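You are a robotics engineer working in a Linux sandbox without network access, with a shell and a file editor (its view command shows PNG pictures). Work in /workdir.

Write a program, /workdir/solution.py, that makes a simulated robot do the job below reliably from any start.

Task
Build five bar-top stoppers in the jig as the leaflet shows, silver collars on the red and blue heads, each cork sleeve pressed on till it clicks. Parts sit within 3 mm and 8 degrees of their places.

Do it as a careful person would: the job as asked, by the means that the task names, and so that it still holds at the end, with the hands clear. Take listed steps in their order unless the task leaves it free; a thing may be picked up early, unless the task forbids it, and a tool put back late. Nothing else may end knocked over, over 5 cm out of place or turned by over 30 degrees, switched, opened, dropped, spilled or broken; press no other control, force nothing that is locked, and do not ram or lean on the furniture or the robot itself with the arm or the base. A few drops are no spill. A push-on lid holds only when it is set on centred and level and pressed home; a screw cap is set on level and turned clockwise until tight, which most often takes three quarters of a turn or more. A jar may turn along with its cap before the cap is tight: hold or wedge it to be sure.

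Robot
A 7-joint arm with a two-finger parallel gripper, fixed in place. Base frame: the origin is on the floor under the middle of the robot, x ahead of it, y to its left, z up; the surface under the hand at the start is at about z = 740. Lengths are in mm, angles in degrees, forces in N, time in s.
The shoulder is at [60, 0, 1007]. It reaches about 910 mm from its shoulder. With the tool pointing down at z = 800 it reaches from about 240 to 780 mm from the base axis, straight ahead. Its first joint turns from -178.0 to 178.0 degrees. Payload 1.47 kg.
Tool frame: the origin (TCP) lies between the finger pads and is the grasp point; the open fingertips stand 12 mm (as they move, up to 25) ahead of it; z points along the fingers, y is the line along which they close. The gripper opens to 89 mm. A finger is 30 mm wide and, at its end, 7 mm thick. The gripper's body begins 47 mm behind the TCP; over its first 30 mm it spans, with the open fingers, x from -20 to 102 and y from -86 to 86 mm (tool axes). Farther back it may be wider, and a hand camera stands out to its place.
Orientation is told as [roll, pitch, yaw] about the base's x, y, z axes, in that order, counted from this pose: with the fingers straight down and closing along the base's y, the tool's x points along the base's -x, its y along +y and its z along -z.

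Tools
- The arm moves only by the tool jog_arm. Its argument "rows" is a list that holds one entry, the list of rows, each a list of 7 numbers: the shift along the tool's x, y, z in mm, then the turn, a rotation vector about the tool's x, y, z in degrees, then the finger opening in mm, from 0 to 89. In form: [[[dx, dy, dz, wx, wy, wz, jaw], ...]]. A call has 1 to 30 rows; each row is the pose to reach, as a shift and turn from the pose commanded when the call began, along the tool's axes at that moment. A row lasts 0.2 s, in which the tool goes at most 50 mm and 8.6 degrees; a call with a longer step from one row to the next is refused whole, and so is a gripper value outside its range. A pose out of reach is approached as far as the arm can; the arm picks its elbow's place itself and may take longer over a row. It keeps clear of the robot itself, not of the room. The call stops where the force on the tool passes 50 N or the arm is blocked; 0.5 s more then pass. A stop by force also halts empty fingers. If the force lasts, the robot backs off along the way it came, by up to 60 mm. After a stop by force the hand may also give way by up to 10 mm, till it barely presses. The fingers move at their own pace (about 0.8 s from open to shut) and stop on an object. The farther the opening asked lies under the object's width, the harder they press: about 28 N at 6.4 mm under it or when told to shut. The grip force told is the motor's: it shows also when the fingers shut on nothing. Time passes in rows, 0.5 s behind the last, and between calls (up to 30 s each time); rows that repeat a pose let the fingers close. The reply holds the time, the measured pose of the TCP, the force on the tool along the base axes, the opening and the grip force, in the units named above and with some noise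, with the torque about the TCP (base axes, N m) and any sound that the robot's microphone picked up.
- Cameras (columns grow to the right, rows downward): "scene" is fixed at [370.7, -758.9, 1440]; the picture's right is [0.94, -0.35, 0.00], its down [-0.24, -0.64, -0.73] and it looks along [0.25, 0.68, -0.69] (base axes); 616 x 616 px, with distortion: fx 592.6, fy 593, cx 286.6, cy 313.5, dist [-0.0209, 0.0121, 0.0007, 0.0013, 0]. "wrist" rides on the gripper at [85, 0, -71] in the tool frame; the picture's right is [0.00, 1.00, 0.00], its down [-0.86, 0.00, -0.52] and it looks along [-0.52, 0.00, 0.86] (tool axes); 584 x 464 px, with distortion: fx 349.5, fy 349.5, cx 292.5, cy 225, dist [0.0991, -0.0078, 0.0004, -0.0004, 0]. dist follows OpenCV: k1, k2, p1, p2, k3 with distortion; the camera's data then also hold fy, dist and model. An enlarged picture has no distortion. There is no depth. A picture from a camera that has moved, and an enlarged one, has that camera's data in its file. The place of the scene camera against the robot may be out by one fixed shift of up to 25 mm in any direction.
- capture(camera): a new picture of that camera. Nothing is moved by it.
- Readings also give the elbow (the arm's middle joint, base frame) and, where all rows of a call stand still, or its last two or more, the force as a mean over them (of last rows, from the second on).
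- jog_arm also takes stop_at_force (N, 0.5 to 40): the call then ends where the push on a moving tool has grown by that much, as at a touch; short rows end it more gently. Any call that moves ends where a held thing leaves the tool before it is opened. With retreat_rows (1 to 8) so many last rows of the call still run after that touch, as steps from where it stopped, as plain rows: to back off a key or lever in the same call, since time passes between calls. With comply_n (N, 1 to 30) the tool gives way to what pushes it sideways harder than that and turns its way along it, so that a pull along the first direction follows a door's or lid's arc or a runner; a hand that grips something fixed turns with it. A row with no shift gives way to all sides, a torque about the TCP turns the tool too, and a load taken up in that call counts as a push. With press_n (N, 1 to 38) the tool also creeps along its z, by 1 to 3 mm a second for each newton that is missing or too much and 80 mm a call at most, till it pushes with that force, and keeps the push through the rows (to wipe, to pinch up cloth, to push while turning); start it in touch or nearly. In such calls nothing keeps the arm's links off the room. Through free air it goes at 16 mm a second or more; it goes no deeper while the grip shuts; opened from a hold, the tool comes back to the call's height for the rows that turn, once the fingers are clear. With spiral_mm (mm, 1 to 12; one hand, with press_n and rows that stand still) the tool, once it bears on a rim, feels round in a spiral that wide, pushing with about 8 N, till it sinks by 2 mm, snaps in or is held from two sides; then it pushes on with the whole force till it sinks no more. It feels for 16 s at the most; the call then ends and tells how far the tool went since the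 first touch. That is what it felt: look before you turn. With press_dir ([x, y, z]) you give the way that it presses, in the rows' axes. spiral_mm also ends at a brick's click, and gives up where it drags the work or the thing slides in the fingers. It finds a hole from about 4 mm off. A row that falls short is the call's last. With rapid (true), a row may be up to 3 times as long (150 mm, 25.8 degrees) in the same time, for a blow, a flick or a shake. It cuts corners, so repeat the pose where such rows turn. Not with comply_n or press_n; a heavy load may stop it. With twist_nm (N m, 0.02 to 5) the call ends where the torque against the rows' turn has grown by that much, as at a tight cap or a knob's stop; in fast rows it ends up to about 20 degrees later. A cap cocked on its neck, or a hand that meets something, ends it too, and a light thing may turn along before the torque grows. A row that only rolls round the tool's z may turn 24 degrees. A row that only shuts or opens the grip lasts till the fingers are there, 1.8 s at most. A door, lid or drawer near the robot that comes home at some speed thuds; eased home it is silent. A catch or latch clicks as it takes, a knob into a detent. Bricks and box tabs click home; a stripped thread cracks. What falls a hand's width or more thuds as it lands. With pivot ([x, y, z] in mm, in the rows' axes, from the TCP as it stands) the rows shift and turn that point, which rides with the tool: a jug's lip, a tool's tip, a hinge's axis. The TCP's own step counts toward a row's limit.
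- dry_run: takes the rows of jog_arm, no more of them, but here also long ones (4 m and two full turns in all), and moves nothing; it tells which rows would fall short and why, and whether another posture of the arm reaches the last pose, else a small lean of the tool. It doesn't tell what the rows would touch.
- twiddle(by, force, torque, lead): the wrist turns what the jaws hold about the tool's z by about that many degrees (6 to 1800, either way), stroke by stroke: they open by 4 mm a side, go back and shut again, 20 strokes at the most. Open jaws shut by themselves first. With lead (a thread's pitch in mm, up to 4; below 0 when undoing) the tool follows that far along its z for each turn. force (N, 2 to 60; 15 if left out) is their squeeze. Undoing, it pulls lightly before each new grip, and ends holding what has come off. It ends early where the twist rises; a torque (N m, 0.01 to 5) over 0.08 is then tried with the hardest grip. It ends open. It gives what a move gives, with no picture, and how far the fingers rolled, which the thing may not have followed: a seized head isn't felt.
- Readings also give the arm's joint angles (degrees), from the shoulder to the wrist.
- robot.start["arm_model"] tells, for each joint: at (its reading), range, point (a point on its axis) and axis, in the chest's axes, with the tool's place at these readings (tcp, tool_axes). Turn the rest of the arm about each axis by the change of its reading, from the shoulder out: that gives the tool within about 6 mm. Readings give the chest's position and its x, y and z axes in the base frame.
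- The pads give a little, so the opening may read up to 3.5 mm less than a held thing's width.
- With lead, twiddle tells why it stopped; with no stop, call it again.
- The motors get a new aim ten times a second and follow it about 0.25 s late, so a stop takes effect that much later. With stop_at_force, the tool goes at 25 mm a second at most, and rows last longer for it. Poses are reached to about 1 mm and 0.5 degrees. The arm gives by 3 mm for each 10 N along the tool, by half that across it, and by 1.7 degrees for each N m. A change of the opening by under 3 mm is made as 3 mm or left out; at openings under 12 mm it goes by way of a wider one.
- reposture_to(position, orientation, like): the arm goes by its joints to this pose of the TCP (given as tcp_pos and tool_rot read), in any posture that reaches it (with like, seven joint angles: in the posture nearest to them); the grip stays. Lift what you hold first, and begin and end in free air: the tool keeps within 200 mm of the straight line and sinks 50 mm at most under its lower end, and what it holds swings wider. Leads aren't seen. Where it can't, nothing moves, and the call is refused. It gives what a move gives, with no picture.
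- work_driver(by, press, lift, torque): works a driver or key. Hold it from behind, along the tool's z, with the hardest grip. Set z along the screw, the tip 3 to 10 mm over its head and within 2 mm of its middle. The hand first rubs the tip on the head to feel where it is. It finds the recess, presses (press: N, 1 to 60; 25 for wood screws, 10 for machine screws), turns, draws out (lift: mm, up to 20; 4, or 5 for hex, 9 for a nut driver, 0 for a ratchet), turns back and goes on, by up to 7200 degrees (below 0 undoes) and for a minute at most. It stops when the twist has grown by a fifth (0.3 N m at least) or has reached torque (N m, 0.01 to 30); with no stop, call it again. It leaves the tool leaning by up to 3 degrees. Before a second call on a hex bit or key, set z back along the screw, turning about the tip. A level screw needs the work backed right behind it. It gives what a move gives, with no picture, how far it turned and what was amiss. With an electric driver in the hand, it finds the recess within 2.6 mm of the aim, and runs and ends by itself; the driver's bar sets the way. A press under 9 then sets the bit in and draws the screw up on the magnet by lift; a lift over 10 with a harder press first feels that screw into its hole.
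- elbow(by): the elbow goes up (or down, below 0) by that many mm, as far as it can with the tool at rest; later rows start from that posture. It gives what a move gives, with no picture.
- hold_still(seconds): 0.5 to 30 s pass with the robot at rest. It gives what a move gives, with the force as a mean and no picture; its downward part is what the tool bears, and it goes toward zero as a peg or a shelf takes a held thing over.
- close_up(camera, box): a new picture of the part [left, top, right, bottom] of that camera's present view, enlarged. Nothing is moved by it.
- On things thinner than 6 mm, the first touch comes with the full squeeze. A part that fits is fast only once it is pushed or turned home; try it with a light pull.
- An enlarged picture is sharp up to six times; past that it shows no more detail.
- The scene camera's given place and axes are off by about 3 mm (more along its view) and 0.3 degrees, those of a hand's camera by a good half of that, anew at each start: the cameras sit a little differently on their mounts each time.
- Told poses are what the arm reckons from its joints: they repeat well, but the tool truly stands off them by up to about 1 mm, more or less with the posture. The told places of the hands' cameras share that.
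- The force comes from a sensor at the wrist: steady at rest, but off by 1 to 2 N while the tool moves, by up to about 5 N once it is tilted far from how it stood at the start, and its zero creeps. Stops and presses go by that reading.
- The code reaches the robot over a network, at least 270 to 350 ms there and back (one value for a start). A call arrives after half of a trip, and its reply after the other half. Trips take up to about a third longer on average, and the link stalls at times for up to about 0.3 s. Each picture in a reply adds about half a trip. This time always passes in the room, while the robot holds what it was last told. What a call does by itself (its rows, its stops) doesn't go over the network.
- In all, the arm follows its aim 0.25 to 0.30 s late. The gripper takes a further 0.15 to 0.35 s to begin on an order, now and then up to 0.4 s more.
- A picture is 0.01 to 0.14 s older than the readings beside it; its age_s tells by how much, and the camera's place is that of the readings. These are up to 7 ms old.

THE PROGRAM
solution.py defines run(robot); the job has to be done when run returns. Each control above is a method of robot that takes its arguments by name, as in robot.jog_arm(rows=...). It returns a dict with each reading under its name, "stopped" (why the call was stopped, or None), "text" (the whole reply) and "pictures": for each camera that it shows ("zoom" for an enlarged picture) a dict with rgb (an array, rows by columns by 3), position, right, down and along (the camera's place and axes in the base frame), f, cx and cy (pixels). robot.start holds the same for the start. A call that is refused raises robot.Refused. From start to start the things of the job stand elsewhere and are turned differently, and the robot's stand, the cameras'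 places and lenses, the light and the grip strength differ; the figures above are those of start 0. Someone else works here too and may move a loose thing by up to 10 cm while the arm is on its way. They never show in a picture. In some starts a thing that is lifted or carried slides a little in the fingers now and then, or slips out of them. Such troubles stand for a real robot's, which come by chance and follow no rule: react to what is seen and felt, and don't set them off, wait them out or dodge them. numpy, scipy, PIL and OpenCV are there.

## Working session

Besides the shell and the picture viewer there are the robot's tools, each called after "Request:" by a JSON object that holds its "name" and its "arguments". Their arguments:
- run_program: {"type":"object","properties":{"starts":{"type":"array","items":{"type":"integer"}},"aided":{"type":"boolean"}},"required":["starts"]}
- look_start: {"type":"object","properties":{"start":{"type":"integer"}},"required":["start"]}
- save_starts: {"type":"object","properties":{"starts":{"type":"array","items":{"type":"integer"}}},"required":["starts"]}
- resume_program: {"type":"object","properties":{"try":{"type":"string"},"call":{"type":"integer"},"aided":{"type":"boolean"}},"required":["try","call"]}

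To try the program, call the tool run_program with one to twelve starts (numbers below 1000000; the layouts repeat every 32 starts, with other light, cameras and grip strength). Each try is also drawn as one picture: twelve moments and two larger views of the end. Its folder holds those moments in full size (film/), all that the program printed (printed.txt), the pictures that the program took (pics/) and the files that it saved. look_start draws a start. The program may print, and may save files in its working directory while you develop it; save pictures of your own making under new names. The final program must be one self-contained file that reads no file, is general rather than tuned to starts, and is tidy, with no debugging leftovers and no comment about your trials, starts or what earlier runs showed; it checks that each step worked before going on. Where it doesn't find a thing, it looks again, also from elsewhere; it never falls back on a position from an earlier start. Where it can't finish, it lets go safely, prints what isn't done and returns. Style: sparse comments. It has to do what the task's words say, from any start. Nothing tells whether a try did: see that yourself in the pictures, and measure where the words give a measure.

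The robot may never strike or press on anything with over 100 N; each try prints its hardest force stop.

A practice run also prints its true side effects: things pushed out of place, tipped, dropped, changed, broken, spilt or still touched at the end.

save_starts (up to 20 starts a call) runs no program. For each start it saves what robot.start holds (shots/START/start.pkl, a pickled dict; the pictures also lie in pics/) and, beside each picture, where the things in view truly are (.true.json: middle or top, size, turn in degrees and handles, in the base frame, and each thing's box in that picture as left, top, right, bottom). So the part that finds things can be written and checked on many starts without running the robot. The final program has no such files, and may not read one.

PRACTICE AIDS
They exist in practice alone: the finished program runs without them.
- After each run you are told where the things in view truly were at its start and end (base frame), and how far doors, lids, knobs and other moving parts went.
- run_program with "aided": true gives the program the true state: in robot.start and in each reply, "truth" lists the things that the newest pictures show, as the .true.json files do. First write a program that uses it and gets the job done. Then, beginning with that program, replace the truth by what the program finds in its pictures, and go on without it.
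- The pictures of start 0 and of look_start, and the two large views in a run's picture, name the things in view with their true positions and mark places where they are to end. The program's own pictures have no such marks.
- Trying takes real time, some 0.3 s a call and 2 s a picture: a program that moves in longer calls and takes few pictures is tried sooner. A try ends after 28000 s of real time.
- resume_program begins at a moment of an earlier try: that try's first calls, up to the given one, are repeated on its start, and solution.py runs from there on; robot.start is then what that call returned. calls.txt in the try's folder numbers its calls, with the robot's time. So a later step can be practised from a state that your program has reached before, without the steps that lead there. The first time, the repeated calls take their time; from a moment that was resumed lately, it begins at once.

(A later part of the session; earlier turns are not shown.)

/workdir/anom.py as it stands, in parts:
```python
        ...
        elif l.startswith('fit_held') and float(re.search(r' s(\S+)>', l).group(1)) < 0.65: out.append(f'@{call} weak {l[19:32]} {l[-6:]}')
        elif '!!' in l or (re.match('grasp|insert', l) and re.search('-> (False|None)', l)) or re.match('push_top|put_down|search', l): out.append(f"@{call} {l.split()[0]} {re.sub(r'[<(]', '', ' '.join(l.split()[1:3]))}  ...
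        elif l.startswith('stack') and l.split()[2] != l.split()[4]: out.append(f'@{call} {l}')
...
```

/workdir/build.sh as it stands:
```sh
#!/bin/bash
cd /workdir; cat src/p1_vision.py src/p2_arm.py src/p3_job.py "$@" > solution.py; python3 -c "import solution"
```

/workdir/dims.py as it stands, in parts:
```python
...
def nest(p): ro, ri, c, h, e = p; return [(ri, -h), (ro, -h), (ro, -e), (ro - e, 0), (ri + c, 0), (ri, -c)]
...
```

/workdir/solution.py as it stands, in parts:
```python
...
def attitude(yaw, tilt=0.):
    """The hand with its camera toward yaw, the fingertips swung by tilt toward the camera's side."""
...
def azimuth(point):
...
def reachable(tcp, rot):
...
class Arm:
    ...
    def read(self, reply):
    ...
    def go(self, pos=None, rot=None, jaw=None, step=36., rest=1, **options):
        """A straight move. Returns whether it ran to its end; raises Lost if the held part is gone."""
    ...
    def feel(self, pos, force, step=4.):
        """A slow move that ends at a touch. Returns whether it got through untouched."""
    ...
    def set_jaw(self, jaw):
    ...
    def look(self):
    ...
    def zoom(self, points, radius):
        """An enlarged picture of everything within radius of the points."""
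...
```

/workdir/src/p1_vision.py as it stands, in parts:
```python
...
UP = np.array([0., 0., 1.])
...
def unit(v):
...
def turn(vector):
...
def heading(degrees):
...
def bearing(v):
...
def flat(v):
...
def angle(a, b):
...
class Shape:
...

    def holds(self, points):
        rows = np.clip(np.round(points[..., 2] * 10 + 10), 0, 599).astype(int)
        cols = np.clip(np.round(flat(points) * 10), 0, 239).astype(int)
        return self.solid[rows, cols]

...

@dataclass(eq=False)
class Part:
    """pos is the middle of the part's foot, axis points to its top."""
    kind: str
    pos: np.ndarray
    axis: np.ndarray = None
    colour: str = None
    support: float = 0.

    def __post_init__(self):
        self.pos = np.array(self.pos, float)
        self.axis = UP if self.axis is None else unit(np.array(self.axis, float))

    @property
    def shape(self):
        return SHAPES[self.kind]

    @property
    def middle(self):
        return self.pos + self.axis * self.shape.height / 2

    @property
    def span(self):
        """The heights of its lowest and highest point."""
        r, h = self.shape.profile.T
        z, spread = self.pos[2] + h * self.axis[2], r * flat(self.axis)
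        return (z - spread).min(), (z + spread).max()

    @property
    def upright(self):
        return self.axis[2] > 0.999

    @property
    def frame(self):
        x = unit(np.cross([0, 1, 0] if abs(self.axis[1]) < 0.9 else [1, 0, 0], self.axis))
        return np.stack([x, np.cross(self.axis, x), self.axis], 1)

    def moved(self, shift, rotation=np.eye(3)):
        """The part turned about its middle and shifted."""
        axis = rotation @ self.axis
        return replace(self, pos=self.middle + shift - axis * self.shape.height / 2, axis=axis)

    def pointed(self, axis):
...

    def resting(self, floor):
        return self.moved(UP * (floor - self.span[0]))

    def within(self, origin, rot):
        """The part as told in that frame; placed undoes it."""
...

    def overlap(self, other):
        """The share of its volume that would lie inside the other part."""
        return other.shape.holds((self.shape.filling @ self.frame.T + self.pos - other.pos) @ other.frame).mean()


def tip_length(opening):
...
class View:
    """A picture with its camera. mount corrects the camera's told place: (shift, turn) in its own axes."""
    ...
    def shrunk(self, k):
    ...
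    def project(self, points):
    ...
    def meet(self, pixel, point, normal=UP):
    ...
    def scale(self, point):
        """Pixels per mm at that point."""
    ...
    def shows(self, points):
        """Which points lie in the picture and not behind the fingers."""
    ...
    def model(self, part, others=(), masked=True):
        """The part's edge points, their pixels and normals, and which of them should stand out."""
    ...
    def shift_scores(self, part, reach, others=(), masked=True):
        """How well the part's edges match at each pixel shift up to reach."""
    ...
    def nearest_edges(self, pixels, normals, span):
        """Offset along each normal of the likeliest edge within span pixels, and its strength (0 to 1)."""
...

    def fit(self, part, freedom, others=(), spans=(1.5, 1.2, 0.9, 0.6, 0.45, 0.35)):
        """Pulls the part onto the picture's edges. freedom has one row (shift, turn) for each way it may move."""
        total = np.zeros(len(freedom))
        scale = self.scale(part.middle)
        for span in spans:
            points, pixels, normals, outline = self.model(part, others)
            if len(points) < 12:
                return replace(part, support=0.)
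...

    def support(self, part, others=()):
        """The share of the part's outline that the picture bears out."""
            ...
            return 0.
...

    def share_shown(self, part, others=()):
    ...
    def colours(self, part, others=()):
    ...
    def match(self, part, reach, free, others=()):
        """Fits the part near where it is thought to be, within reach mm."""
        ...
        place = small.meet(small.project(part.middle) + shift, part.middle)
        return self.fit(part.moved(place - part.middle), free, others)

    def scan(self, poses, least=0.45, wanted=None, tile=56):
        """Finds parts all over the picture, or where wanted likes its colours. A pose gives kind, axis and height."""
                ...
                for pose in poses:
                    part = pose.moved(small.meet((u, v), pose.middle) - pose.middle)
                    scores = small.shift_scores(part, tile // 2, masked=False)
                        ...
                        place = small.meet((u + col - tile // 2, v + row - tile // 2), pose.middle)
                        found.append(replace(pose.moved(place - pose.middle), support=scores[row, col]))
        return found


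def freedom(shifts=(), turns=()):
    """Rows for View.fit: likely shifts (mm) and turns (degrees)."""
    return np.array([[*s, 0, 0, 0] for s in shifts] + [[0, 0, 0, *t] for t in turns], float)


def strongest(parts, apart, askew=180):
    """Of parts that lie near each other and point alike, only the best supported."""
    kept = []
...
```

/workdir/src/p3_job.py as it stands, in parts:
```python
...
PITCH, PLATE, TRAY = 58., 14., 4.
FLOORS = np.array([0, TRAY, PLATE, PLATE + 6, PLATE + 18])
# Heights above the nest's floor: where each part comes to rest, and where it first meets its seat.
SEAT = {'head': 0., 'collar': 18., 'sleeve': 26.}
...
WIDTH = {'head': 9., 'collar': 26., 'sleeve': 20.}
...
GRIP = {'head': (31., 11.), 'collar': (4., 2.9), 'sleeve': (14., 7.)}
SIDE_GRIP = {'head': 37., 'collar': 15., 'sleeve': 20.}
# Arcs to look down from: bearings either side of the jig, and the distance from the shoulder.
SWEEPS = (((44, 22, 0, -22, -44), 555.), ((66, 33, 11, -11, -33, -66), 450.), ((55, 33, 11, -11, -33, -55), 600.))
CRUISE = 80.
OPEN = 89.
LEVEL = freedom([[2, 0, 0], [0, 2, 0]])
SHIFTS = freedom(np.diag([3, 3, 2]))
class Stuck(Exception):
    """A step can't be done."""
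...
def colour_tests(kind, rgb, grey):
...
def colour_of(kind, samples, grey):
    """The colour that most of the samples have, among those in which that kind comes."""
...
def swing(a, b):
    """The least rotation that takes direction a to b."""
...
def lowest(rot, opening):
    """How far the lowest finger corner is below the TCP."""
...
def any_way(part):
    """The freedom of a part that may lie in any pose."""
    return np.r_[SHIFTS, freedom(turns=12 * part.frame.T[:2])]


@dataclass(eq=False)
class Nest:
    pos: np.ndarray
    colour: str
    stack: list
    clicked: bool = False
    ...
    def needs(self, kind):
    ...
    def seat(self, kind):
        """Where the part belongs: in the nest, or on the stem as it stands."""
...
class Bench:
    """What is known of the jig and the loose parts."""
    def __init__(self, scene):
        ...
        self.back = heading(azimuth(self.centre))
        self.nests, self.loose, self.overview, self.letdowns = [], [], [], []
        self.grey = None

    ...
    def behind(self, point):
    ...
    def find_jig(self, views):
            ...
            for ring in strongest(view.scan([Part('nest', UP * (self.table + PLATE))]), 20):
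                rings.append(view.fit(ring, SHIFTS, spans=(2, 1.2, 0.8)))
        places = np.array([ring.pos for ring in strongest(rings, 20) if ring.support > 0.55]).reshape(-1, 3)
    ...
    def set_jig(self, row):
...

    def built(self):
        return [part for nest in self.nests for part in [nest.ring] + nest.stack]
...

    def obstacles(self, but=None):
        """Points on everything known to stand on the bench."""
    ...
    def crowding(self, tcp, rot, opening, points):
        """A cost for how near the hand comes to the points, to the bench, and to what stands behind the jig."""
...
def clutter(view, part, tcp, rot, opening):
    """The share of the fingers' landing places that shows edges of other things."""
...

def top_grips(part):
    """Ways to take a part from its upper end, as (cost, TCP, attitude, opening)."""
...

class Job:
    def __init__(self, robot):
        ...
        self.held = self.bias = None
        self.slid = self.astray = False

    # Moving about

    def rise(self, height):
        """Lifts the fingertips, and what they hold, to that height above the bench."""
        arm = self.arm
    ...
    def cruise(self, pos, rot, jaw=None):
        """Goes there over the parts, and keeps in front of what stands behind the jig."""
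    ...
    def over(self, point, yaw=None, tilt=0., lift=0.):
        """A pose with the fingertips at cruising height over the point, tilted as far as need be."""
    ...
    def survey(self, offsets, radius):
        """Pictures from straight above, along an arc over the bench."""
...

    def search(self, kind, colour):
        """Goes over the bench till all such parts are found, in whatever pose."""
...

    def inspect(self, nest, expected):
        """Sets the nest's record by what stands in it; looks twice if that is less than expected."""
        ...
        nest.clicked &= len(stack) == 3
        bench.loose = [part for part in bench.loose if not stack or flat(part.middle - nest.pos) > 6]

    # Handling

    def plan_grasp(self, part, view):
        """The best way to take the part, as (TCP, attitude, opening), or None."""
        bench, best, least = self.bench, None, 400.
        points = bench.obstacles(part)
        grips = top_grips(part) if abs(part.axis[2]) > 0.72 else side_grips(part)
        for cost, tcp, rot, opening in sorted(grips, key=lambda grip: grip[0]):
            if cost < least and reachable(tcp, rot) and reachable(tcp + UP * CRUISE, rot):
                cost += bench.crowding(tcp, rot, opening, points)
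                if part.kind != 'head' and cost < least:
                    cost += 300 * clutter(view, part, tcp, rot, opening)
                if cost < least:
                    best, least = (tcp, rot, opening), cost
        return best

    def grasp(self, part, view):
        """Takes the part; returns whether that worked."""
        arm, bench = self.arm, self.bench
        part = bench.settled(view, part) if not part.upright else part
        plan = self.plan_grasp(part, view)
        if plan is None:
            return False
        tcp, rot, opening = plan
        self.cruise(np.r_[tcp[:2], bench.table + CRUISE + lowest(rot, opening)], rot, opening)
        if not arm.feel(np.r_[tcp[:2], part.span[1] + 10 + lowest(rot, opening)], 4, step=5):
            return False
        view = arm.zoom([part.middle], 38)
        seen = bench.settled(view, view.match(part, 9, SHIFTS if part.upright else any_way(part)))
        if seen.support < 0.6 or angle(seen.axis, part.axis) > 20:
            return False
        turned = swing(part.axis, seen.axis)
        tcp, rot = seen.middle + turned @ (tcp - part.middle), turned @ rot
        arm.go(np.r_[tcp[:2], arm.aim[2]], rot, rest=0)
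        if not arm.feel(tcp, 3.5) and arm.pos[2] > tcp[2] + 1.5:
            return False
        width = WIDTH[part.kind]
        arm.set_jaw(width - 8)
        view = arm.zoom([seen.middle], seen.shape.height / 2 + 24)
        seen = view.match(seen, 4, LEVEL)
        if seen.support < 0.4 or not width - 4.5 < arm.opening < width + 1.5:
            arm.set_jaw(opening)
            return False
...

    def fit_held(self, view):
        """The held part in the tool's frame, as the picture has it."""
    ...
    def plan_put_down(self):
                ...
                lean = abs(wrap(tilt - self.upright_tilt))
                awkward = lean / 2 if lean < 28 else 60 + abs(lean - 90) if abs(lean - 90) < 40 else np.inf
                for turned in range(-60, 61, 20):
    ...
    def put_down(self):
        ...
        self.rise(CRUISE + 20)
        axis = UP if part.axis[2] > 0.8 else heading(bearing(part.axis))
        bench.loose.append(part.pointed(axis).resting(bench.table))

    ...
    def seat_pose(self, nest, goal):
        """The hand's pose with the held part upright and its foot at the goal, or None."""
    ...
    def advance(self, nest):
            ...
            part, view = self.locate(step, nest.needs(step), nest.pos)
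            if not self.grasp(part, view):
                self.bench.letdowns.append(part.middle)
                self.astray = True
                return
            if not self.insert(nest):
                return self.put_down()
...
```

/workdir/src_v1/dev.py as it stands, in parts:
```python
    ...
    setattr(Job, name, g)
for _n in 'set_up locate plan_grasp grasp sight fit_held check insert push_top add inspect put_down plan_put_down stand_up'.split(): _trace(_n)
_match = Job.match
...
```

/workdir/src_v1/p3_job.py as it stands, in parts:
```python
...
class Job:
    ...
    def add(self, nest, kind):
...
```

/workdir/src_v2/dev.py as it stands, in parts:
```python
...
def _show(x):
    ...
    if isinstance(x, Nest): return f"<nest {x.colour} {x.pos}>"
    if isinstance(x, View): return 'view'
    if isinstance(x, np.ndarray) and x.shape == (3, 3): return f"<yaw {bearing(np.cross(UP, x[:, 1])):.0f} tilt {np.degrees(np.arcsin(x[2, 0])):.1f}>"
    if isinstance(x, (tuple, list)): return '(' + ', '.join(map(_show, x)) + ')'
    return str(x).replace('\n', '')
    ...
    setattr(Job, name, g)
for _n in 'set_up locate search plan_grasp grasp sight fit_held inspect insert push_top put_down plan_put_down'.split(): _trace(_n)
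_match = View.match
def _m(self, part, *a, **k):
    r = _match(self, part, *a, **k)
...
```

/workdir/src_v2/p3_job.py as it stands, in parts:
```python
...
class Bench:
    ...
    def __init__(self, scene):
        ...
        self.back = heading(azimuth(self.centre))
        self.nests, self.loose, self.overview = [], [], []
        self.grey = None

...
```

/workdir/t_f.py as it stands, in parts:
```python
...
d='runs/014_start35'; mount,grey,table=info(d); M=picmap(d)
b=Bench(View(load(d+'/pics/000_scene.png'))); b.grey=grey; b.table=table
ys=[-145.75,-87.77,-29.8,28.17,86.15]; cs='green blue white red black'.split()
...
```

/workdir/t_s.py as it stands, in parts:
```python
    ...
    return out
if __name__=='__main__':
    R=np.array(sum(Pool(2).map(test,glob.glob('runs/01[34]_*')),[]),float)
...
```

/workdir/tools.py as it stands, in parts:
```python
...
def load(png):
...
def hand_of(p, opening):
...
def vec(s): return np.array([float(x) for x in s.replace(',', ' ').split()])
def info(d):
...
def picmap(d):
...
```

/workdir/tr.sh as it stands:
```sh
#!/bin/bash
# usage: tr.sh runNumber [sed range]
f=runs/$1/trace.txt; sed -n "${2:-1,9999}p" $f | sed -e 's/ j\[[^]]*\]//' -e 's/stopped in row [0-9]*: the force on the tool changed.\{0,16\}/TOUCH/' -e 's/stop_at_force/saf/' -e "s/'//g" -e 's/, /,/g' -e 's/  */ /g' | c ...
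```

```bash
cd /workdir && python3 - <<'E'
from tools import *
for d,a,b in (('runs/015_start40',80,118),('runs/015_start36',425,464),('runs/015_start37',398,432)):
    print(d,[(c,os.path.basename(p)) for c,(p,o) in picmap(d).items() if a<c<b])
E
```

```text
runs/015_start40 [(83, '103_zoom.png'), (85, '106_zoom.png'), (87, '108_zoom.png'), (89, '110_zoom.png'), (91, '112_zoom.png'), (94, '116_wrist.png'), (96, '118_wrist.png'), (98, '121_wrist.png'), (100, '123_wrist.png'), (102, '125_wrist.png'), (104, '128_wrist.png'), (107, '131_wrist.png'), (109, '133_wrist.png'), (111, '136_wrist.png'), (113, '138_wrist.png'), (115, '140_wrist.png'), (117, '143_wrist.png')]
runs/015_start36 [(428, '480_zoom.png'), (430, '482_zoom.png'), (432, '484_zoom.png'), (434, '486_zoom.png'), (436, '488_zoom.png'), (439, '491_wrist.png'), (441, '493_wrist.png'), (443, '496_wrist.png'), (445, '498_wrist.png'), (447, '500_wrist.png'), (449, '502_wrist.png'), (452, '505_wrist.png'), (454, '507_wrist.png'), (456, '509_wrist.png'), (458, '511_wrist.png'), (460, '513_wrist.png'), (462, '516_wrist.png')]
runs/015_start37 [(400, '446_wrist.png'), (402, '449_wrist.png'), (405, '452_zoom.png'), (409, '456_zoom.png'), (411, '458_zoom.png'), (419, '466_wrist.png'), (423, '471_zoom.png'), (427, '475_zoom.png'), (429, '477_zoom.png')]
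```

```bash
cd /workdir && python3 mont.py o.png 3 440 runs/015_start40/pics/{106_zoom,108_zoom,128_wrist}.png runs/015_start36/pics/{480_zoom,502_wrist}.png runs/015_start37/pics/{449_wrist,452_zoom,458_zoom,466_wrist}.png; n=$(grep -n '\[400\]' runs/015_start37/trace.txt | cut -d: -f1); ./tr.sh 015_start37 $n,$((n+48)) 220
```

```text
 [400] capture 
search (collar,gold) -> None
found (<collar gold [516.25 107.48 758.03] ax[-0.57 -0.82 0.02] s0.72>,<collar silver [581.48 280.06 740.48] ax[0. 0. 1.] s0.66>)
 [401] t902.4 jog_ p[515.4,103.7,845.8] r[0.0,0.1,-167.3] F[-0.3,0.0,0.7] o88.8 g0.1 
 [402] capture 
locate (collar,gold,[583.16 2.88 755.35]) -> (<collar gold [520.7 104.73 754.28] ax[-0.56 -0.83 0. ] s0.84>,view)
plan_grasp (<collar gold [520.77 104.74 754.4 ] ax[-0.56 -0.83 0. ] s0.83>,view) -> ([507.11 98.24 775.43],<yaw 56 tilt -4.7>,40.0)
 [403] t910.8 jog_ p[507.1,98.6,854.7] r[20.1,-4.7,-125.6] F[-0.4,0.6,0.5] o39.6 g0.0 
 [404] t913.7 jog_ {saf: 4} p[507.3,97.9,810.4] r[20.2,-4.7,-125.7] F[-0.4,0.5,0.5] o39.6 g0.1 
 [405] close_up true collar [519.0,102.0,753.0] tilt 90
 match@405 <collar gold [520.68 104.93 754.63] ax[-0.56 -0.83 -0. ] s0.90> d[-0.09 0.19 0.23]
 [406] t915.4 jog_ p[507.3,97.9,810.5] r[20.2,-4.7,-125.7] F[-0.4,0.5,0.5] o39.6 g0.1 
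 [407] t918.3 jog_ {saf: 3.5} p[507.0,97.8,774.6] r[20.2,-4.8,-125.7] F[-0.2,0.5,0.6] o39.6 g0.0 
 [408] t920.9 jog_ p[507.0,97.9,774.8] r[20.2,-4.7,-125.7] F[-0.3,0.4,0.7] o26.4 g27.5 
 [409] close_up true collar [518.0,102.0,753.0] tilt 90
 match@409 <collar gold [520.32 104.48 754.4 ] ax[-0.56 -0.83 0. ] s0.92> d[-0.31 -0.27 0. ]
fit_held (view) -> <collar gold [15.42 0.66 19.9 ] ax[-1. 0. 0.09] s0.93>
grasp (<collar gold [520.7 104.73 754.28] ax[-0.56 -0.83 0. ] s0.84>,view) -> True
held <collar gold [14.83 0.62 20.64] ax[-1. 0. 0.09] s0.92>
insert (<nest green [583.16 2.88 755.35]>) -> False
 [410] t923.8 jog_ p[506.3,97.9,855.4] r[20.1,-4.7,-125.7] F[-0.4,0.4,0.3] o26.4 g27.2 
 [411] close_up true collar [518.0,102.0,834.0] tilt 90
fit_held (view) -> <collar gold [15.47 0.64 19.87] ax[-1. 0. 0.09] s0.94>
plan_put_down () -> ([435.93 118.89 776.28],<yaw 17 tilt -5.0>)
 [412] t927.5 jog_ p[436.5,118.6,886.4] r[-0.3,-0.1,-162.6] F[-0.1,0.2,0.6] o26.4 g27.2 
 [413] t929.1 jog_ p[435.5,119.1,856.4] r[0.1,-4.8,-162.6] F[-0.2,0.2,0.4] o26.4 g27.8 
 [414] t934.5 jog_ {saf: 3} p[436.0,118.5,775.9] r[0.2,-4.8,-162.6] F[-0.6,0.2,1.0] o26.4 g26.8 stopped in row 22: TOUCH 
 [415] t936.3 jog_ p[436.1,118.6,775.9] r[0.2,-4.8,-162.6] F[-0.3,0.3,0.6] o35.3 g0.0 
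 [416] t938.4 jog_ p[436.2,118.6,775.9] r[0.4,-5.2,-162.7] F[-0.1,0.3,0.5] o50.2 g0.0 
 [417] t940.6 jog_ p[435.6,118.4,865.1] r[0.3,-5.2,-162.6] F[-0.6,0.2,0.3] o50.2 g0.1 
put_down () -> None
 [418] t942.1 jog_ p[444.6,120.4,846.5] r[-0.3,0.1,-162.5] F[-0.3,0.4,0.5] o88.8 g0.0 
 [419] capture 
locate (collar,gold,[583.16 2.88 755.35]) -> (<collar gold [441.72 116.07 753.19] ax[0.96 0.3 0.01] s0.94>,view)
plan_grasp (<collar gold [442.28 116.28 754.4 ] ax[0.96 0.29 0. ] s0.93>,view) -> ([432.81 113.36 770.9 ],<yaw -163 tilt -10.0>,40.0)
 [420] t944.8 jog_ p[438.6,116.5,871.4] r[-0.3,0.1,-162.5] F[-0.5,0.4,0.3] o88.8 g0.0 
 [421] t951.0 jog_ p[433.1,114.1,847.4] r[-0.1,-10.0,17.1] F[-0.3,0.4,0.5] o39.6 g0.0 
 [422] t953.9 jog_ {saf: 4} p[433.2,113.2,803.6] r[-0.1,-10.0,17.1] F[-0.6,0.3,0.6] o39.6 g0.1 
 [423] close_up true collar [446.0,118.0,753.0] tilt 90
 match@423 <collar gold [441.75 116.08 754.29] ax[ 0.96 0.29 -0. ] s0.89> d[-0.53 -0.21 -0.1 ]
 [424] t955.5 jog_ p[431.8,113.3,803.5] r[-0.1,-10.0,17.0] F[-0.4,0.4,0.6] o39.6 g0.1 
 [425] t958.4 jog_ {saf: 3.5} p[432.2,112.7,770.7] r[-0.1,-10.0,17.1] F[-0.6,0.4,0.6] o39.6 g0.1 
 [426] t960.8 jog_ p[432.1,112.8,770.7] r[-0.1,-10.0,17.1] F[-0.5,0.5,0.5] o25.7 g22.5 
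 [427] close_up true collar [446.0,118.0,753.0] tilt 90
 match@427 <collar gold [441.47 116.04 754.4 ] ax[0.96 0.29 0. ] s0.94> d[-0.17 0. 0. ]
fit_held (view) -> <collar gold [-6.7 0.48 17.96] ax[-0.98 -0. 0.18] s0.94>
grasp (<collar gold [441.72 116.07 753.19] ax[0.96 0.3 0.01] s0.94>,view) -> True
held <collar gold [-6.64 0.48 17.9 ] ax[-0.98 -0. 0.17] s0.94>
insert (<nest green [583.16 2.88 755.35]>) -> False
```

View /workdir/o.png

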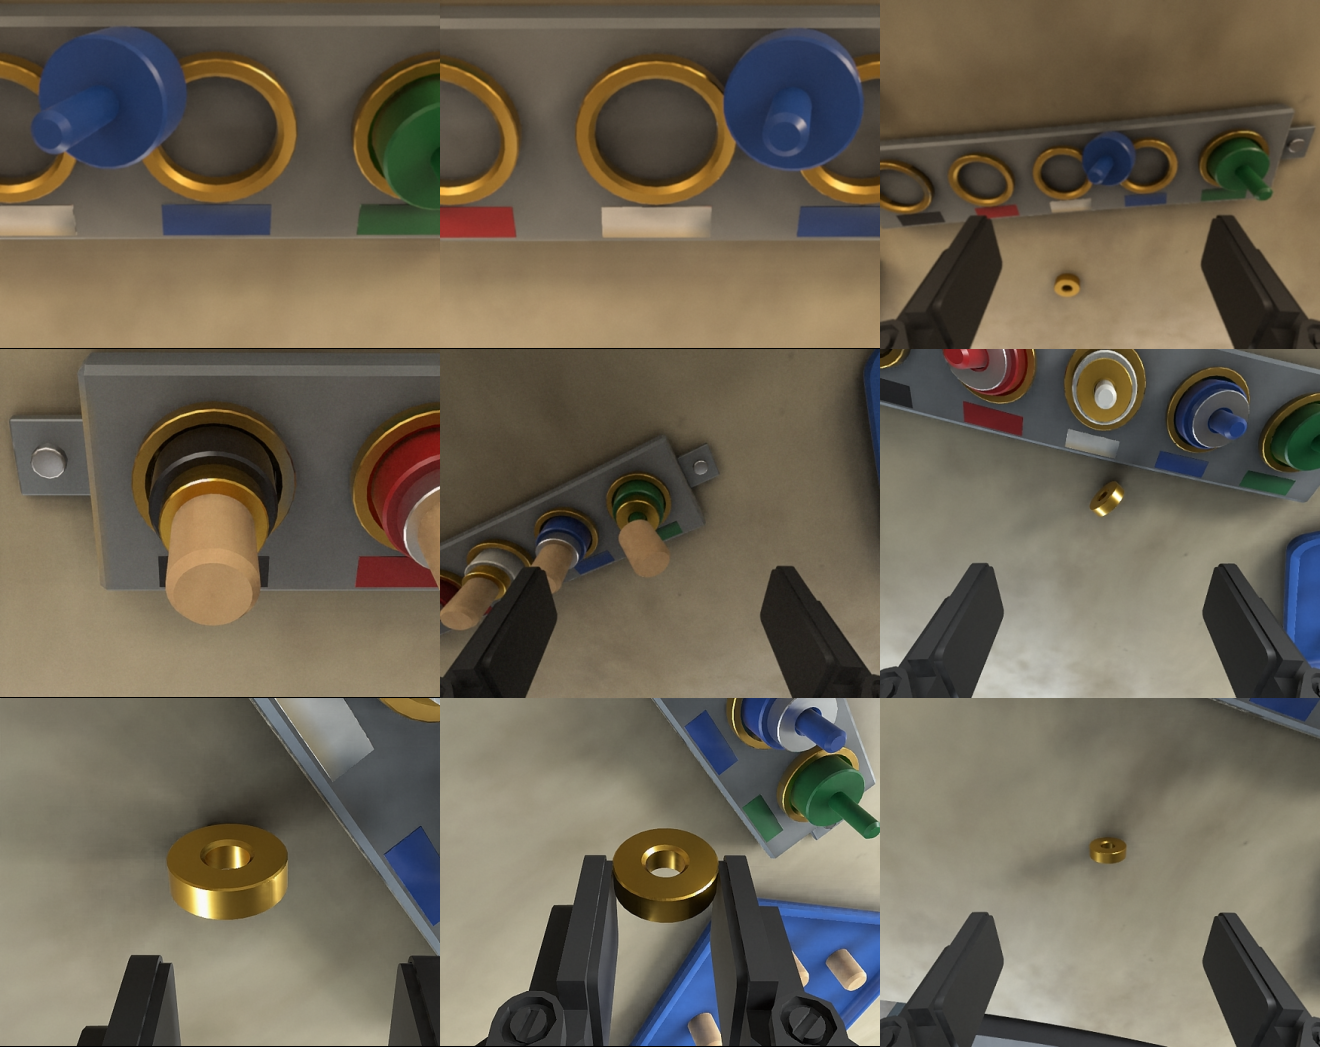

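```bash
cd /workdir && python3 - <<'E'
s=open('src/p1_vision.py').read()
a=s.index("    def fit(self, part, freedom"); b=s.index("    def support(self")
s=s[:a]+'''    def pulls(self, part, freedom, others, span):
        """For each edge point: how it moves with each freedom, how far off the picture's edge is, and its weight."""
        points, pixels, normals, outline = self.model(part, others)
        if len(points) < 12:
            return np.zeros((0, len(freedom) + 2))
        reach = span * self.scale(part.middle)
        offsets, strength = self.nearest_edges(pixels, normals, max(reach, 1.5))
        moves = freedom[:, None, :3] + np.cross(np.radians(freedom[:, None, 3:]), points - part.middle)
        jacobian = ((self.project(points + 0.01 * moves) - pixels) * normals).sum(2).T * 100
        return np.c_[np.c_[jacobian, offsets] / max(0.25 * reach, 0.4), strength * np.where(outline, 0.25, 0.125)]

'''+s[b:]
s=s.replace("return self.fit(part.moved(place - part.middle), free, others)","return fit([self], part.moved(place - part.middle), free, others)")
s=s.replace('''    """Rows for View.fit: likely shifts (mm) and turns (degrees)."""
    return np.array([[*s, 0, 0, 0] for s in shifts] + [[0, 0, 0, *t] for t in turns], float)
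''','''    """The ways in which a fit may move a part: likely shifts (mm) and turns (degrees), a row for each."""
    return np.array([[*s, 0, 0, 0] for s in shifts] + [[0, 0, 0, *t] for t in turns], float)


def fit(views, part, free, others=(), spans=(1.5, 1.2, 0.9, 0.6, 0.45, 0.35)):
    """Pulls the part onto the edges in the pictures, from ever shorter spans."""
    total = np.zeros(len(free))
    for span in spans:
        rows = np.concatenate([view.pulls(part, free, others, span) for view in views])
        jacobian, offsets, step = rows[:, :-2], rows[:, -2], np.zeros(len(free))
        for _ in range(5):
            weighted = jacobian.T * rows[:, -1] / (1 + (offsets - jacobian @ step) ** 2)
            step = np.linalg.solve(weighted @ jacobian + np.eye(len(step)), weighted @ offsets - total)
        total += step
        part = part.moved(step @ free[:, :3], turn(step @ free[:, 3:]))
    return replace(part, support=np.mean([view.support(part, others) for view in views]))


def sift(views, poses, reach, rise):
    """The best places, by all the pictures, for poses that share a middle: up to reach mm aside and rise up or down."""
    middle, found = poses[0].middle, []
    views = [view.shrunk(1.1 / view.scale(middle)) for view in views]
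    grid = np.stack(np.mgrid[-reach:reach:1.2, -reach:reach:1.2, -rise:rise:2.], -1)
    shifts = [np.round(view.project(middle + grid) - view.project(middle)).astype(int) for view in views]
    most = int(np.abs(shifts).max())
    for pose in poses:
        scores = np.mean([view.shift_scores(pose, most, masked=False)[shift[..., 1] + most, shift[..., 0] + most]
                          for view, shift in zip(views, shifts)], 0)
        best, level = scores.max(2), scores.argmax(2)
        for i, j in np.argwhere((best > 0.3) & (best == cv2.dilate(best, np.ones((9, 9), np.uint8)))):
            found.append(replace(pose.moved(grid[i, j, level[i, j]]), support=best[i, j]))
    return found
''')
s=s.replace('''    def overlap(self, other):
        """The share of its volume that would lie inside the other part."""
        return other.shape.holds((self.shape.filling @ self.frame.T + self.pos - other.pos) @ other.frame).mean()
''','''    def holds(self, points):
        return self.shape.holds((points - self.pos) @ self.frame)
''')
s=s.replace('''    def moved(self, shift, rotation=np.eye(3)):''','''    @property
    def filling(self):
        """Points all through its volume."""
        return self.shape.filling @ self.frame.T + self.pos

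    def moved(self, shift, rotation=np.eye(3)):''')
s=s.replace('''    def resting(self, floor):''','''    def centred(self, point):
        return self.moved(point - self.middle)

    def resting(self, floor):''')
s=s.replace("part.moved(place - part.middle)","part.centred(place)").replace("pose.moved(small.meet((u, v), pose.middle) - pose.middle)","pose.centred(small.meet((u, v), pose.middle))").replace("pose.moved(place - pose.middle)","pose.centred(place)")
s=s.replace('''def strongest(parts, apart, askew=180):
    """Of parts that lie near each other and point alike, only the best supported."""''','''def strongest(parts, apart, askew=181):
    """Of parts that lie near each other and point alike, only the best supported, and the best first."""''')
open('src/p1_vision.py','w').write(s)

s=open('src/p3_job.py').read()
s=s.replace("FLOORS = np.array([0, TRAY, PLATE, PLATE + 6, PLATE + 18])\n","")
s=s.replace('''# Arcs to look''','''# How far a part may lean when it is set down and still come to stand.
LEAN = {'head': 35, 'collar': 55, 'sleeve': 26}
# Arcs to look''')
s=s.replace("view.fit(ring, SHIFTS, spans=(2, 1.2, 0.8))","fit([view], ring, SHIFTS, spans=(2, 1.2, 0.8))")
s=s.replace('''    return np.r_[SHIFTS, freedom(turns=12 * part.frame.T[:2])]
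''','''    return np.r_[SHIFTS, freedom(turns=12 * part.frame.T[:2])]


def all_poses(kind, *rings):
    """The part upright, upside down, and leaning all round; a ring is a lean and the step between its bearings."""
    axes = [UP, -UP] + [turn(lean * heading(yaw)) @ UP for lean, step in rings for yaw in range(0, 360, step)]
    return [Part(kind, np.zeros(3), axis) for axis in axes if kind != 'collar' or axis[2] > -0.1]
''')
s=s.replace("        self.nests, self.loose, self.overview, self.letdowns = [], [], [], []\n","        self.nests, self.loose, self.overview = [], [], []\n")
a=s.index("    def built(self):"); b=s.index("    def obstacles(self")
s=s[:a]+'''    def built(self, near=None):
        parts = [part for nest in self.nests for part in [nest.ring] + nest.stack]
        return [part for part in parts if near is None or flat(part.middle - near) < 75]

    def on_plate(self, points):
        return (np.abs((points - self.centre) @ self.along) < 146) & (np.abs(self.behind(points) + 3) < 32)

    def standing(self, part):
        """Whether the part stands upright on the bench or in a tray."""
        return part.upright and -8 < part.pos[2] - self.table < 12 and not self.on_plate(part.pos)

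    def clash(self, part):
        """The share of the part that would lie inside the bench, the jig or what stands in it."""
        points = part.filling
        inside = points[:, 2] < self.table + PLATE * self.on_plate(points) - 1.5
        for other in self.built(part.middle):
            inside |= other.holds(points)
        return inside.mean()

    def colour(self, part, views):
        samples = np.concatenate([view.colours(part, self.built(part.middle)) for view in views])
        return colour_of(part.kind, samples, self.grey)

    def identify(self, view, guess, least):
        """The fitted part with its colour, or None if the picture doesn't bear it out that well."""
        others = self.built(guess.middle)
        part = view.match(guess, 7, SHIFTS if guess.upright else any_way(guess), others)
        if part.support > least and view.share_shown(part, others) > 0.55:
            part.colour = self.colour(part, [view])
            return part if part.colour else None

    def update(self, view):
        """Brings the list of standing parts up to date with a picture."""
        poses = [Part(kind, UP * (self.table + (0 if kind == 'collar' else TRAY))) for kind in STEPS]
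        scanned = view.scan(poses, 0.4)
        found = [self.identify(view, guess, 0.6)
                 for kind in STEPS for guess in strongest([g for g in scanned if g.kind == kind], 8)]
        found += [self.identify(view, part, 0.53) for part in self.loose if view.shows(part.middle[None])[0]]
        found = strongest([part for part in found if part and self.standing(part)], 15)
        rim = np.array([heading(a) * 25 for a in range(0, 360, 45)])
        self.loose = found + [part for part in self.loose
                              if not (self.standing(part) and view.shows(part.middle + rim).all())
                              and all(flat(part.middle - new.middle) > 15 for new in found)]

    def suspects(self, views, kind, colour):
        """Guesses at where such a part may lie toppled, leaning or on top of something, the best first."""
        poses = [pose.resting(self.table + TRAY) for pose in all_poses(kind, (30, 45), (60, 30), (90, 15))]
        poses += [pose.resting(self.table + z) for pose in all_poses(kind, (25, 60)) for z in (20, 45)]
        known = [part for part in self.built() + self.loose if (part.kind, part.colour) == (kind, colour)]
        found = []
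        for view in views:
            guesses = view.scan(poses, 0.42, lambda rgb: colour_tests(kind, rgb, self.grey)[colour])
            kept = []
            for guess in sorted(guesses, key=lambda g: -g.support)[:900]:
                ray = unit(guess.middle - view.eye)
                if (len(kept) < 30 and sum(flat(guess.middle - other.middle) < 15 for other in kept) < 5
                        and all(np.linalg.norm(np.cross(part.middle - view.eye, ray)) > 14 for part in known)
                        and self.colour(guess, [view]) == colour):
                    kept.append(guess)
            found += [part for guess in kept if (part := self.identify(view, guess, 0.62))]
        return strongest([part for part in found if part.colour == colour and part.middle[2] > self.table - 10], 25)

    def resolve(self, views, guess):
        """The part, in whatever pose, that best explains pictures taken of that place from several sides."""
        poses = all_poses(guess.kind, (22, 45), (45, 30), (68, 24), (90, 20), (114, 24), (145, 40))
        guesses = [found for z in (14, 38, 62) for found in
                   sift(views, [pose.centred(np.r_[guess.middle[:2], self.table + z]) for pose in poses], 30, 13)]
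        guesses = [g for g in sorted(guesses, key=lambda g: -g.support)[:300]
                   if self.clash(g) < 0.2 and self.colour(g, views) == guess.colour]
        others, parts = self.built(guess.middle), []
        for part in strongest(guesses, 5, 30)[:12]:
            parts.append(fit(views, part, any_way(part), others, (2.5, 2, 1.5, 1.2, 0.9, 0.6)))
        parts += [part.pointed(-part.axis) for part in strongest(parts, 5)[:1] if part.kind == 'sleeve']
        parts = [fit(views, part, any_way(part), others) for part in parts]
        parts = [part for part in parts if part.support > 0.62 and self.clash(part) < 0.06
                 and np.mean([view.share_shown(part, others) for view in views]) > 0.5
                 and self.colour(part, views) == guess.colour]
        if parts:
            return replace(max(parts, key=lambda part: part.support), colour=guess.colour)

    def candidates(self, kind, colour, near):
        """Such loose parts: any that has fallen first, then the nearest; doubtful ones last."""
        return sorted((part for part in self.loose if (part.kind, part.colour) == (kind, colour)), key=lambda part:
                      flat(part.middle - near) + 1500 * max(0.72 - part.support, 0) + 600 * self.standing(part))

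    def missing(self, kind, colour):
        """Whether fewer such loose parts are known than the nests still need."""
        needed = sum(len(nest.stack) <= STEPS.index(kind) and nest.needs(kind) == colour for nest in self.nests)
        return len(self.candidates(kind, colour, self.centre)) < needed

    def forget(self, part):
        self.loose = [other for other in self.loose if flat(other.middle - part.middle) > 12]

    def settled(self, view, part):
        """Refits a standing part on the bench or a tray's floor, since its size tells its depth only roughly."""
        rise = self.table + TRAY * (part.pos[2] > self.table + 2.5) - part.pos[2]
        ray = unit(part.middle - view.eye)
        return fit([view], part.moved(ray * rise / ray[2]), LEVEL) if abs(rise + 0.5) < 2.2 else part

'''+s[b:]

a=s.index("def top_grips(part)"); b=s.index("class Job:")
s=s[:a]+'''@dataclass
class Grip:
    """A pose of the hand, its opening, and the way along which it draws back."""
    cost: float
    tcp: np.ndarray
    rot: np.ndarray
    opening: float
    way: np.ndarray


def top_grips(part):
    """Ways to take a part from its upper end."""
    (height, room), width = GRIP[part.kind], WIDTH[part.kind]
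    part = part.pointed(part.axis * np.sign(part.axis[2]))
    for turned in range(-90, 91, 10):
        for tilt in np.arange(0, 36, 2.5):
            rot = swing(UP, part.axis) @ attitude(azimuth(part.pos) + turned, tilt)
            offset = min(0.3 * tilt, 6) if part.kind == 'head' else -min(0.4 * tilt, 9)
            depth = (room - min(15 + offset, 18) * np.sin(np.radians(tilt))) / np.cos(np.radians(tilt))
            tcp = part.pos + part.axis * height - rot @ [offset, 0, tip_length(width) - depth]
            for spare in (14, 7):
                if tcp[2] - lowest(rot, width + spare) > part.span[0] + 0.3:
                    cost = abs(turned) / 30 + angle(-rot[:, 2], UP) / 2 + (14 - spare) / 2
                    yield Grip(cost, tcp, rot, width + spare, part.axis)


def side_grips(part):
    """Ways to take a lying part across its axis, best with its top toward the camera so that it can be swung up."""
    width, flipped = WIDTH[part.kind], part.pointed(-part.axis)
    for part, way in ((part, 1), (flipped, 1) if part.kind == 'collar' else (part, -1)):
        ahead = way * part.axis
        slope = 90 - angle(ahead, UP)
        for tilt in range(-15, 36, 5):
            for roll in range(-25, 26, 5):
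                rot = turn(roll * part.axis) @ attitude(bearing(ahead), tilt)
                tcp = part.pos + part.axis * SIDE_GRIP[part.kind] - rot[:, 2] * tip_length(width)
                for spare in (14, 7):
                    depth = min((tcp[2] - lowest(rot, width + spare) - part.span[0] - 1.2) / -rot[2, 2], 8)
                    if depth > 1.5:
                        cost = abs(tilt - slope + 12) / 3 + abs(roll) / 3 + (14 - spare) / 2 + 15 * (way < 0)
                        yield Grip(cost, tcp + depth * rot[:, 2], rot, width + spare, -rot[:, 2])


'''+s[b:]
s=s.replace('''        self.slid = self.astray = False
''','''        self.slid = self.astray = False
        self.failed = []
''')
a=s.index("    def search(self"); b=s.index("    def inspect(self")
s=s[:a]+'''    def leads(self, kind, colour, near):
        """Parts and guesses worth a closer look; goes over the bench again when those known run out."""
        bench = self.bench
        for sweep in (None, *SWEEPS):
            if sweep:
                bench.overview = list(self.survey(*sweep))
                for view in bench.overview:
                    bench.update(view)
                if bench.missing(kind, colour):
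                    yield from bench.suspects(bench.overview, kind, colour)[:4]
            if sweep is SWEEPS[-1] or not (self.astray and bench.missing(kind, colour)):
                for _ in range(4):
                    yield from bench.candidates(kind, colour, near)[:1]

    def plain(self, part):
        """Whether one picture is enough to take the part by."""
        return self.bench.standing(part) and all(flat(grip.tcp - part.middle) > 20 for grip in self.failed)

    def locate(self, kind, colour, near):
        """Stops over such a part, and returns it with the picture in which it was just seen."""
        bench = self.bench
        for guess in self.leads(kind, colour, near):
            listed = guess in bench.loose
            try:
                self.cruise(*self.over(guess.middle), OPEN)
            except Stuck:
                bench.forget(guess)
                continue
            if listed and self.plain(guess):
                view = self.arm.look()
                bench.update(view)
                parts = [part for part in bench.candidates(kind, colour, near) if flat(part.pos - guess.pos) < 14]
                if parts and parts[0].support > 0.68:
                    return parts[0], view
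                if not parts and not bench.missing(kind, colour):
                    continue
            views = self.look_round(guess.middle)
            bench.loose = [part for part in bench.loose if part.kind != kind or flat(part.middle - guess.middle) > 14]
            if part := bench.resolve(views, guess):
                bench.forget(part)
                bench.loose.append(part)
                return part, views[-1]
        raise Stuck(f'no {colour} {kind} was found within reach')

    def look_round(self, place):
        views, column = [], [np.r_[place[:2], self.bench.table + z] for z in (10, 55)]
        for turned in (-55, 55, 0):
            with suppress(Stuck):
                self.cruise(*self.over(place, azimuth(place) + turned, 8, lift=15), OPEN)
                views.append(self.arm.zoom(column, 48))
        return views or [self.arm.look()]

'''+s[b:]
s=s.replace('''        bench.loose = [part for part in bench.loose if not stack or flat(part.middle - nest.pos) > 6]
''','')
a=s.index("    def plan_grasp(self"); b=s.index("    def fit_held(self")
s=s[:a]+'''    def plan_grasp(self, part, view):
        """The best way to take the part, or None; ways that have failed count as worse."""
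        bench, best, least = self.bench, None, 400.
        points = bench.obstacles(part)
        for grip in sorted(top_grips(part) if abs(part.axis[2]) > 0.72 else side_grips(part), key=lambda g: g.cost):
            tcp, rot = grip.tcp, grip.rot
            if grip.cost < least and reachable(tcp, rot) and reachable(tcp + UP * CRUISE, rot):
                cost = grip.cost + bench.crowding(tcp, rot, grip.opening, points)
                cost += sum(15 for old in self.failed if flat(old.tcp - tcp) < 12 and angle(old.rot[:, 1], rot[:, 1]) < 12)
                if part.kind != 'head' and cost < least:
                    cost += 300 * clutter(view, part, tcp, rot, grip.opening)
                if cost < least:
                    best, least = grip, cost
        return best

    def grasp(self, part, grip):
        """Takes the part; returns whether that worked."""
        arm, bench = self.arm, self.bench
        tcp, rot, plain, width = grip.tcp, grip.rot, self.plain(part), WIDTH[part.kind]
        below = lowest(rot, grip.opening)
        back = grip.way * (part.span[1] + 10 + below - tcp[2]) / grip.way[2]
        self.cruise(np.r_[(tcp + back)[:2], max(bench.table + CRUISE + below, tcp[2] + back[2] + 5)], rot, grip.opening)
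        if not arm.feel(tcp + back, 4, step=5):
            return False
        view = arm.zoom([part.middle], 38)
        seen = bench.settled(view, view.match(part, 9, SHIFTS)) if plain else view.match(part, 4, LEVEL)
        if seen.support < (0.65 if plain else 0.5):
            return False
        tcp = tcp + seen.middle - part.middle
        arm.go(tcp + back, rest=0)
        touched = not arm.feel(tcp, 3.5) and arm.pos[2] > tcp[2] + 1.5
        if not touched:
            arm.set_jaw(width - 8)
            view = arm.zoom([seen.middle], seen.shape.height / 2 + 24)
            seen = view.match(seen, 4, LEVEL if plain else np.r_[LEVEL, any_way(seen)[3:]])
        if touched or seen.support < 0.4 or not width - 4.5 < arm.opening < width + 1.5:
            arm.go(jaw=grip.opening, rest=2)
            arm.go(tcp + back, step=10)
            return False
        bench.forget(part)
        self.held, self.slid, arm.width = seen.within(*view.hand[:2]), not plain, width
        if part.kind == 'collar' and not -70 < self.upright_tilt < 110:
            self.held = self.held.pointed(-self.held.axis)
        self.bias = np.clip(self.fit_held(view).middle - self.held.middle, -1.5, 1.5)
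        if not plain and abs(part.axis[2]) > 0.72:
            arm.go(arm.aim + 12 * grip.way, step=4)
        return True

'''+s[b:]
s=s.replace("awkward = lean / 2 if lean < 28 else","awkward = lean / 2 if lean < LEAN[held.kind] else")
s=s.replace("        axis = UP if part.axis[2] > 0.8 else heading(bearing(part.axis))\n","        axis = UP if angle(part.axis, UP) < LEAN[part.kind] + 5 else heading(bearing(part.axis))\n")
s=s.replace('''            if not self.grasp(part, view):
                self.bench.letdowns.append(part.middle)
                self.astray = True
                return
''','''            self.astray = False
            if not (grip := self.plan_grasp(part, view)):
                raise Stuck('the fingers have no room to take it')
            if not self.grasp(part, grip):
                return self.failed.append(grip)
''')
open('src/p3_job.py','w').write(s)
d=open('src/dev.py').read()
d=d.replace("'set_up locate search plan_grasp","'set_up locate plan_grasp")
d=d.replace("    if isinstance(x, View): return 'view'\n","    if isinstance(x, View): return 'view'\n    if isinstance(x, Grip): return f'<grip {x.cost:.1f} {x.tcp} {_show(x.rot)} {x.opening}>'\n")
d=d.replace("_match = View.match\n",'''def _btrace(name):
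    f = getattr(Bench, name)
    def g(self, *a, **k):
        import time; t = time.process_time(); r = f(self, *a, **k)
        _LOG.write(f"{name} {_show(a[1:])} -> {_show(r)} {time.process_time() - t:.0f}s\\n"); return r
    setattr(Bench, name, g)
_btrace('suspects'); _btrace('resolve')
_LOG = sys.stdout
_match = View.match
''')
open('src/dev.py','w').write(d)
a=open('anom.py').read()
a=a.replace("elif '!!' in l or","""elif l.startswith('resolve'): out.append(f"@{call} resolve {l.split()[1][2:]} {re.sub(r'  *', ' ', l.split('->')[1].split(']', 1)[-1]).strip()}")
        elif l.startswith('suspects'): out.append(f"@{call} suspects {l.count('<')} {l.split()[-1]}")
        elif '!!' in l or""").replace("l.split('!!' if '!!' in l else '->')[-1][:50]","l.split('!!' if '!!' in l else '->')[-1][:30]")
open('anom.py','w').write(a)
E
./build.sh src/dev.py; cat > t_r.py <<'E'
import sys,time
from tools import *
import solution
from solution import *
from solution import _show
def bench(d, upto):
    mount,grey,table=info(d); T=open(d+'/trace.txt').read(); T=T[:T.index(f'  [{upto}] ')]
    b=Bench(View(load(d+'/pics/000_scene.png'))); b.grey=grey; b.table=table
    l=[l for l in T.split('\n') if l.startswith('mount')][0]
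    b.nests=[Nest(vec(p),c,[]) for c,p in re.findall(r'<nest (\w+) \[(.*?)\]>',l)]
    b.set_jig(np.array([n.pos for n in b.nests]))
    for n in b.nests:
        k=int(([0]+re.findall(rf'stack {n.colour} (\d)',T))[-1])
        for kind in STEPS[:k]: n.stack.append(n.seat(kind))
    return b,mount
def views(d,mount,calls):
    M=picmap(d); out=[]
    for c in calls:
        f,o=M[c]; p=load(f); out.append(View(p,mount,hand_of(p,o)))
    return out
if __name__=='__main__':
  for d,upto,sv,rv,kind,col in (('runs/015_start40',94,(94,96,98,100,102),(85,87,104),'head','blue'),('runs/015_start36',439,(439,441,443,445,447),(436,449,443),'sleeve','cork'),('runs/015_start37',392,(392,394,396,398,400),(402,405),'collar','gold')):
    b,mount=bench(d,upto); V=views(d,mount,sv)
    for v in V: b.update(v)
    print('loose',_show([p for p in b.loose if p.kind==kind]))
    g=b.suspects(V,kind,col)
    r=b.resolve(views(d,mount,rv),g[0])
E
python3 t_r.py; grep -n 'true head \[65\|true sleeve \[581' runs/015_start40/trace.txt runs/015_start36/trace.txt | head -4
```

```text
loose (<head white [548.66 360.94 746.55] ax[0. 0. 1.] s0.81>, <head red [480.13 257.2  743.7 ] ax[0. 0. 1.] s0.80>, <head black [592.37 297.18 743.05] ax[0. 0. 1.] s0.73>)
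suspects (head, blue) -> (<head blue [650.15 -61.77 790.39] ax[ 0.04 -0.01 -1.  ] s0.90>) 8s
resolve (<head blue [650.15 -61.77 790.39] ax[ 0.04 -0.01 -1.  ] s0.90>) -> <head blue [648.33 -66.11 760.05] ax[0.22 0.23 0.95] s0.84> 5s
loose ()
suspects (sleeve, cork) -> (<sleeve cork [ 584.07 -248.96  790.18] ax[-0.29 -0.34  0.9 ] s0.97>, <sleeve cork [587.54 -51.02 789.23] ax[ 0.04 -0.36  0.93] s0.74>) 7s
resolve (<sleeve cork [ 584.07 -248.96  790.18] ax[-0.29 -0.34  0.9 ] s0.97>) -> <sleeve cork [ 583.91 -247.22  796.02] ax[-0.25 -0.33  0.91] s0.76> 4s
loose (<collar silver [587.34 283.82 740.48] ax[0. 0. 1.] s0.56>)
suspects (collar, gold) -> (<collar gold [523.36 105.15 757.94] ax[-0.58 -0.82  0.  ] s0.84>) 8s
resolve (<collar gold [523.36 105.15 757.94] ax[-0.58 -0.82  0.  ] s0.84>) -> <collar gold [516.18  98.15 754.4 ] ax[0.56 0.83 0.  ] s0.86> 3s
runs/015_start40/trace.txt:140:  [85] close_up true head [653.0, -60.0, 780.0] tilt 19
runs/015_start40/trace.txt:145:  [87] close_up true head [653.0, -60.0, 780.0] tilt 19
runs/015_start40/trace.txt:150:  [89] close_up true head [653.0, -60.0, 780.0] tilt 19
runs/015_start40/trace.txt:538:  [433] close_up true head [653.0, -60.0, 780.0] tilt 19
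```

```bash
cd /workdir && python3 - <<'E'
s=open('src/p3_job.py').read()
s=s.replace("            if listed and self.plain(guess):\n","            if listed and bench.standing(guess):\n")
s=s.replace("if parts and parts[0].support > 0.68:","if parts and parts[0].support > 0.68 and self.plain(parts[0]):")
s=s.replace('''            return replace(max(parts, key=lambda part: part.support), colour=guess.colour)
''','''            part = replace(max(parts, key=lambda part: part.support), colour=guess.colour)
            return part.pointed(UP) if angle(part.axis, UP) < 4 else part
''')
open('src/p3_job.py','w').write(s)
E
cat > src/drop.py <<'E'

_insert = Job.insert
_DROPPED = set()
def _drop_insert(self, nest):
    arm = self.arm
    if not hasattr(self, 'rng'): self.rng = np.random.default_rng(int(abs(arm.start_view.eye[0] * 1000 + arm.start_view.centre[0] * 77)) + SEED)
    key = nest.colour, self.held.kind
    pose = self.seat_pose(nest, nest.seat(self.held.kind).pos)
    if pose and key not in _DROPPED and self.rng.random() < CHANCE[self.held.kind]:
        _DROPPED.add(key)
        u = self.rng.random()
        tcp, rot = pose
        jaw = WIDTH[self.held.kind] + 8
        self.rise(CRUISE); end = np.r_[tcp[:2], arm.aim[2]]
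        f = self.rng.choice([0, 1, self.rng.uniform(0.1, 1)])
        place = arm.aim + f * (end - arm.aim) + np.r_[self.rng.normal(0, 4, 2), 0]
        if u < TILTED:
            place -= self.bench.back * max(self.bench.behind(place), 0)
            self.cruise(place, attitude(azimuth(place) + self.rng.uniform(-50, 50), self.rng.uniform(20, 50)))
            if f < 0.8: arm.go(arm.aim - 30 * UP)
        else:
            self.cruise(place, rot)
        arm.width = None
        arm.go(jaw=jaw, rest=5)
        _LOG.write(f"DROP {key} u{u:.2f} !! f{f:.1f} {'T' if u < TILTED else ''}\n")
        raise Lost
    return _insert(self, nest)
Job.insert = _drop_insert
SEED, TILTED = 1, 0.55
CHANCE = {'head': 0.3, 'collar': 0.25, 'sleeve': 0.45}
E
./build.sh src/dev.py src/drop.py
```

```text
(no output)
```

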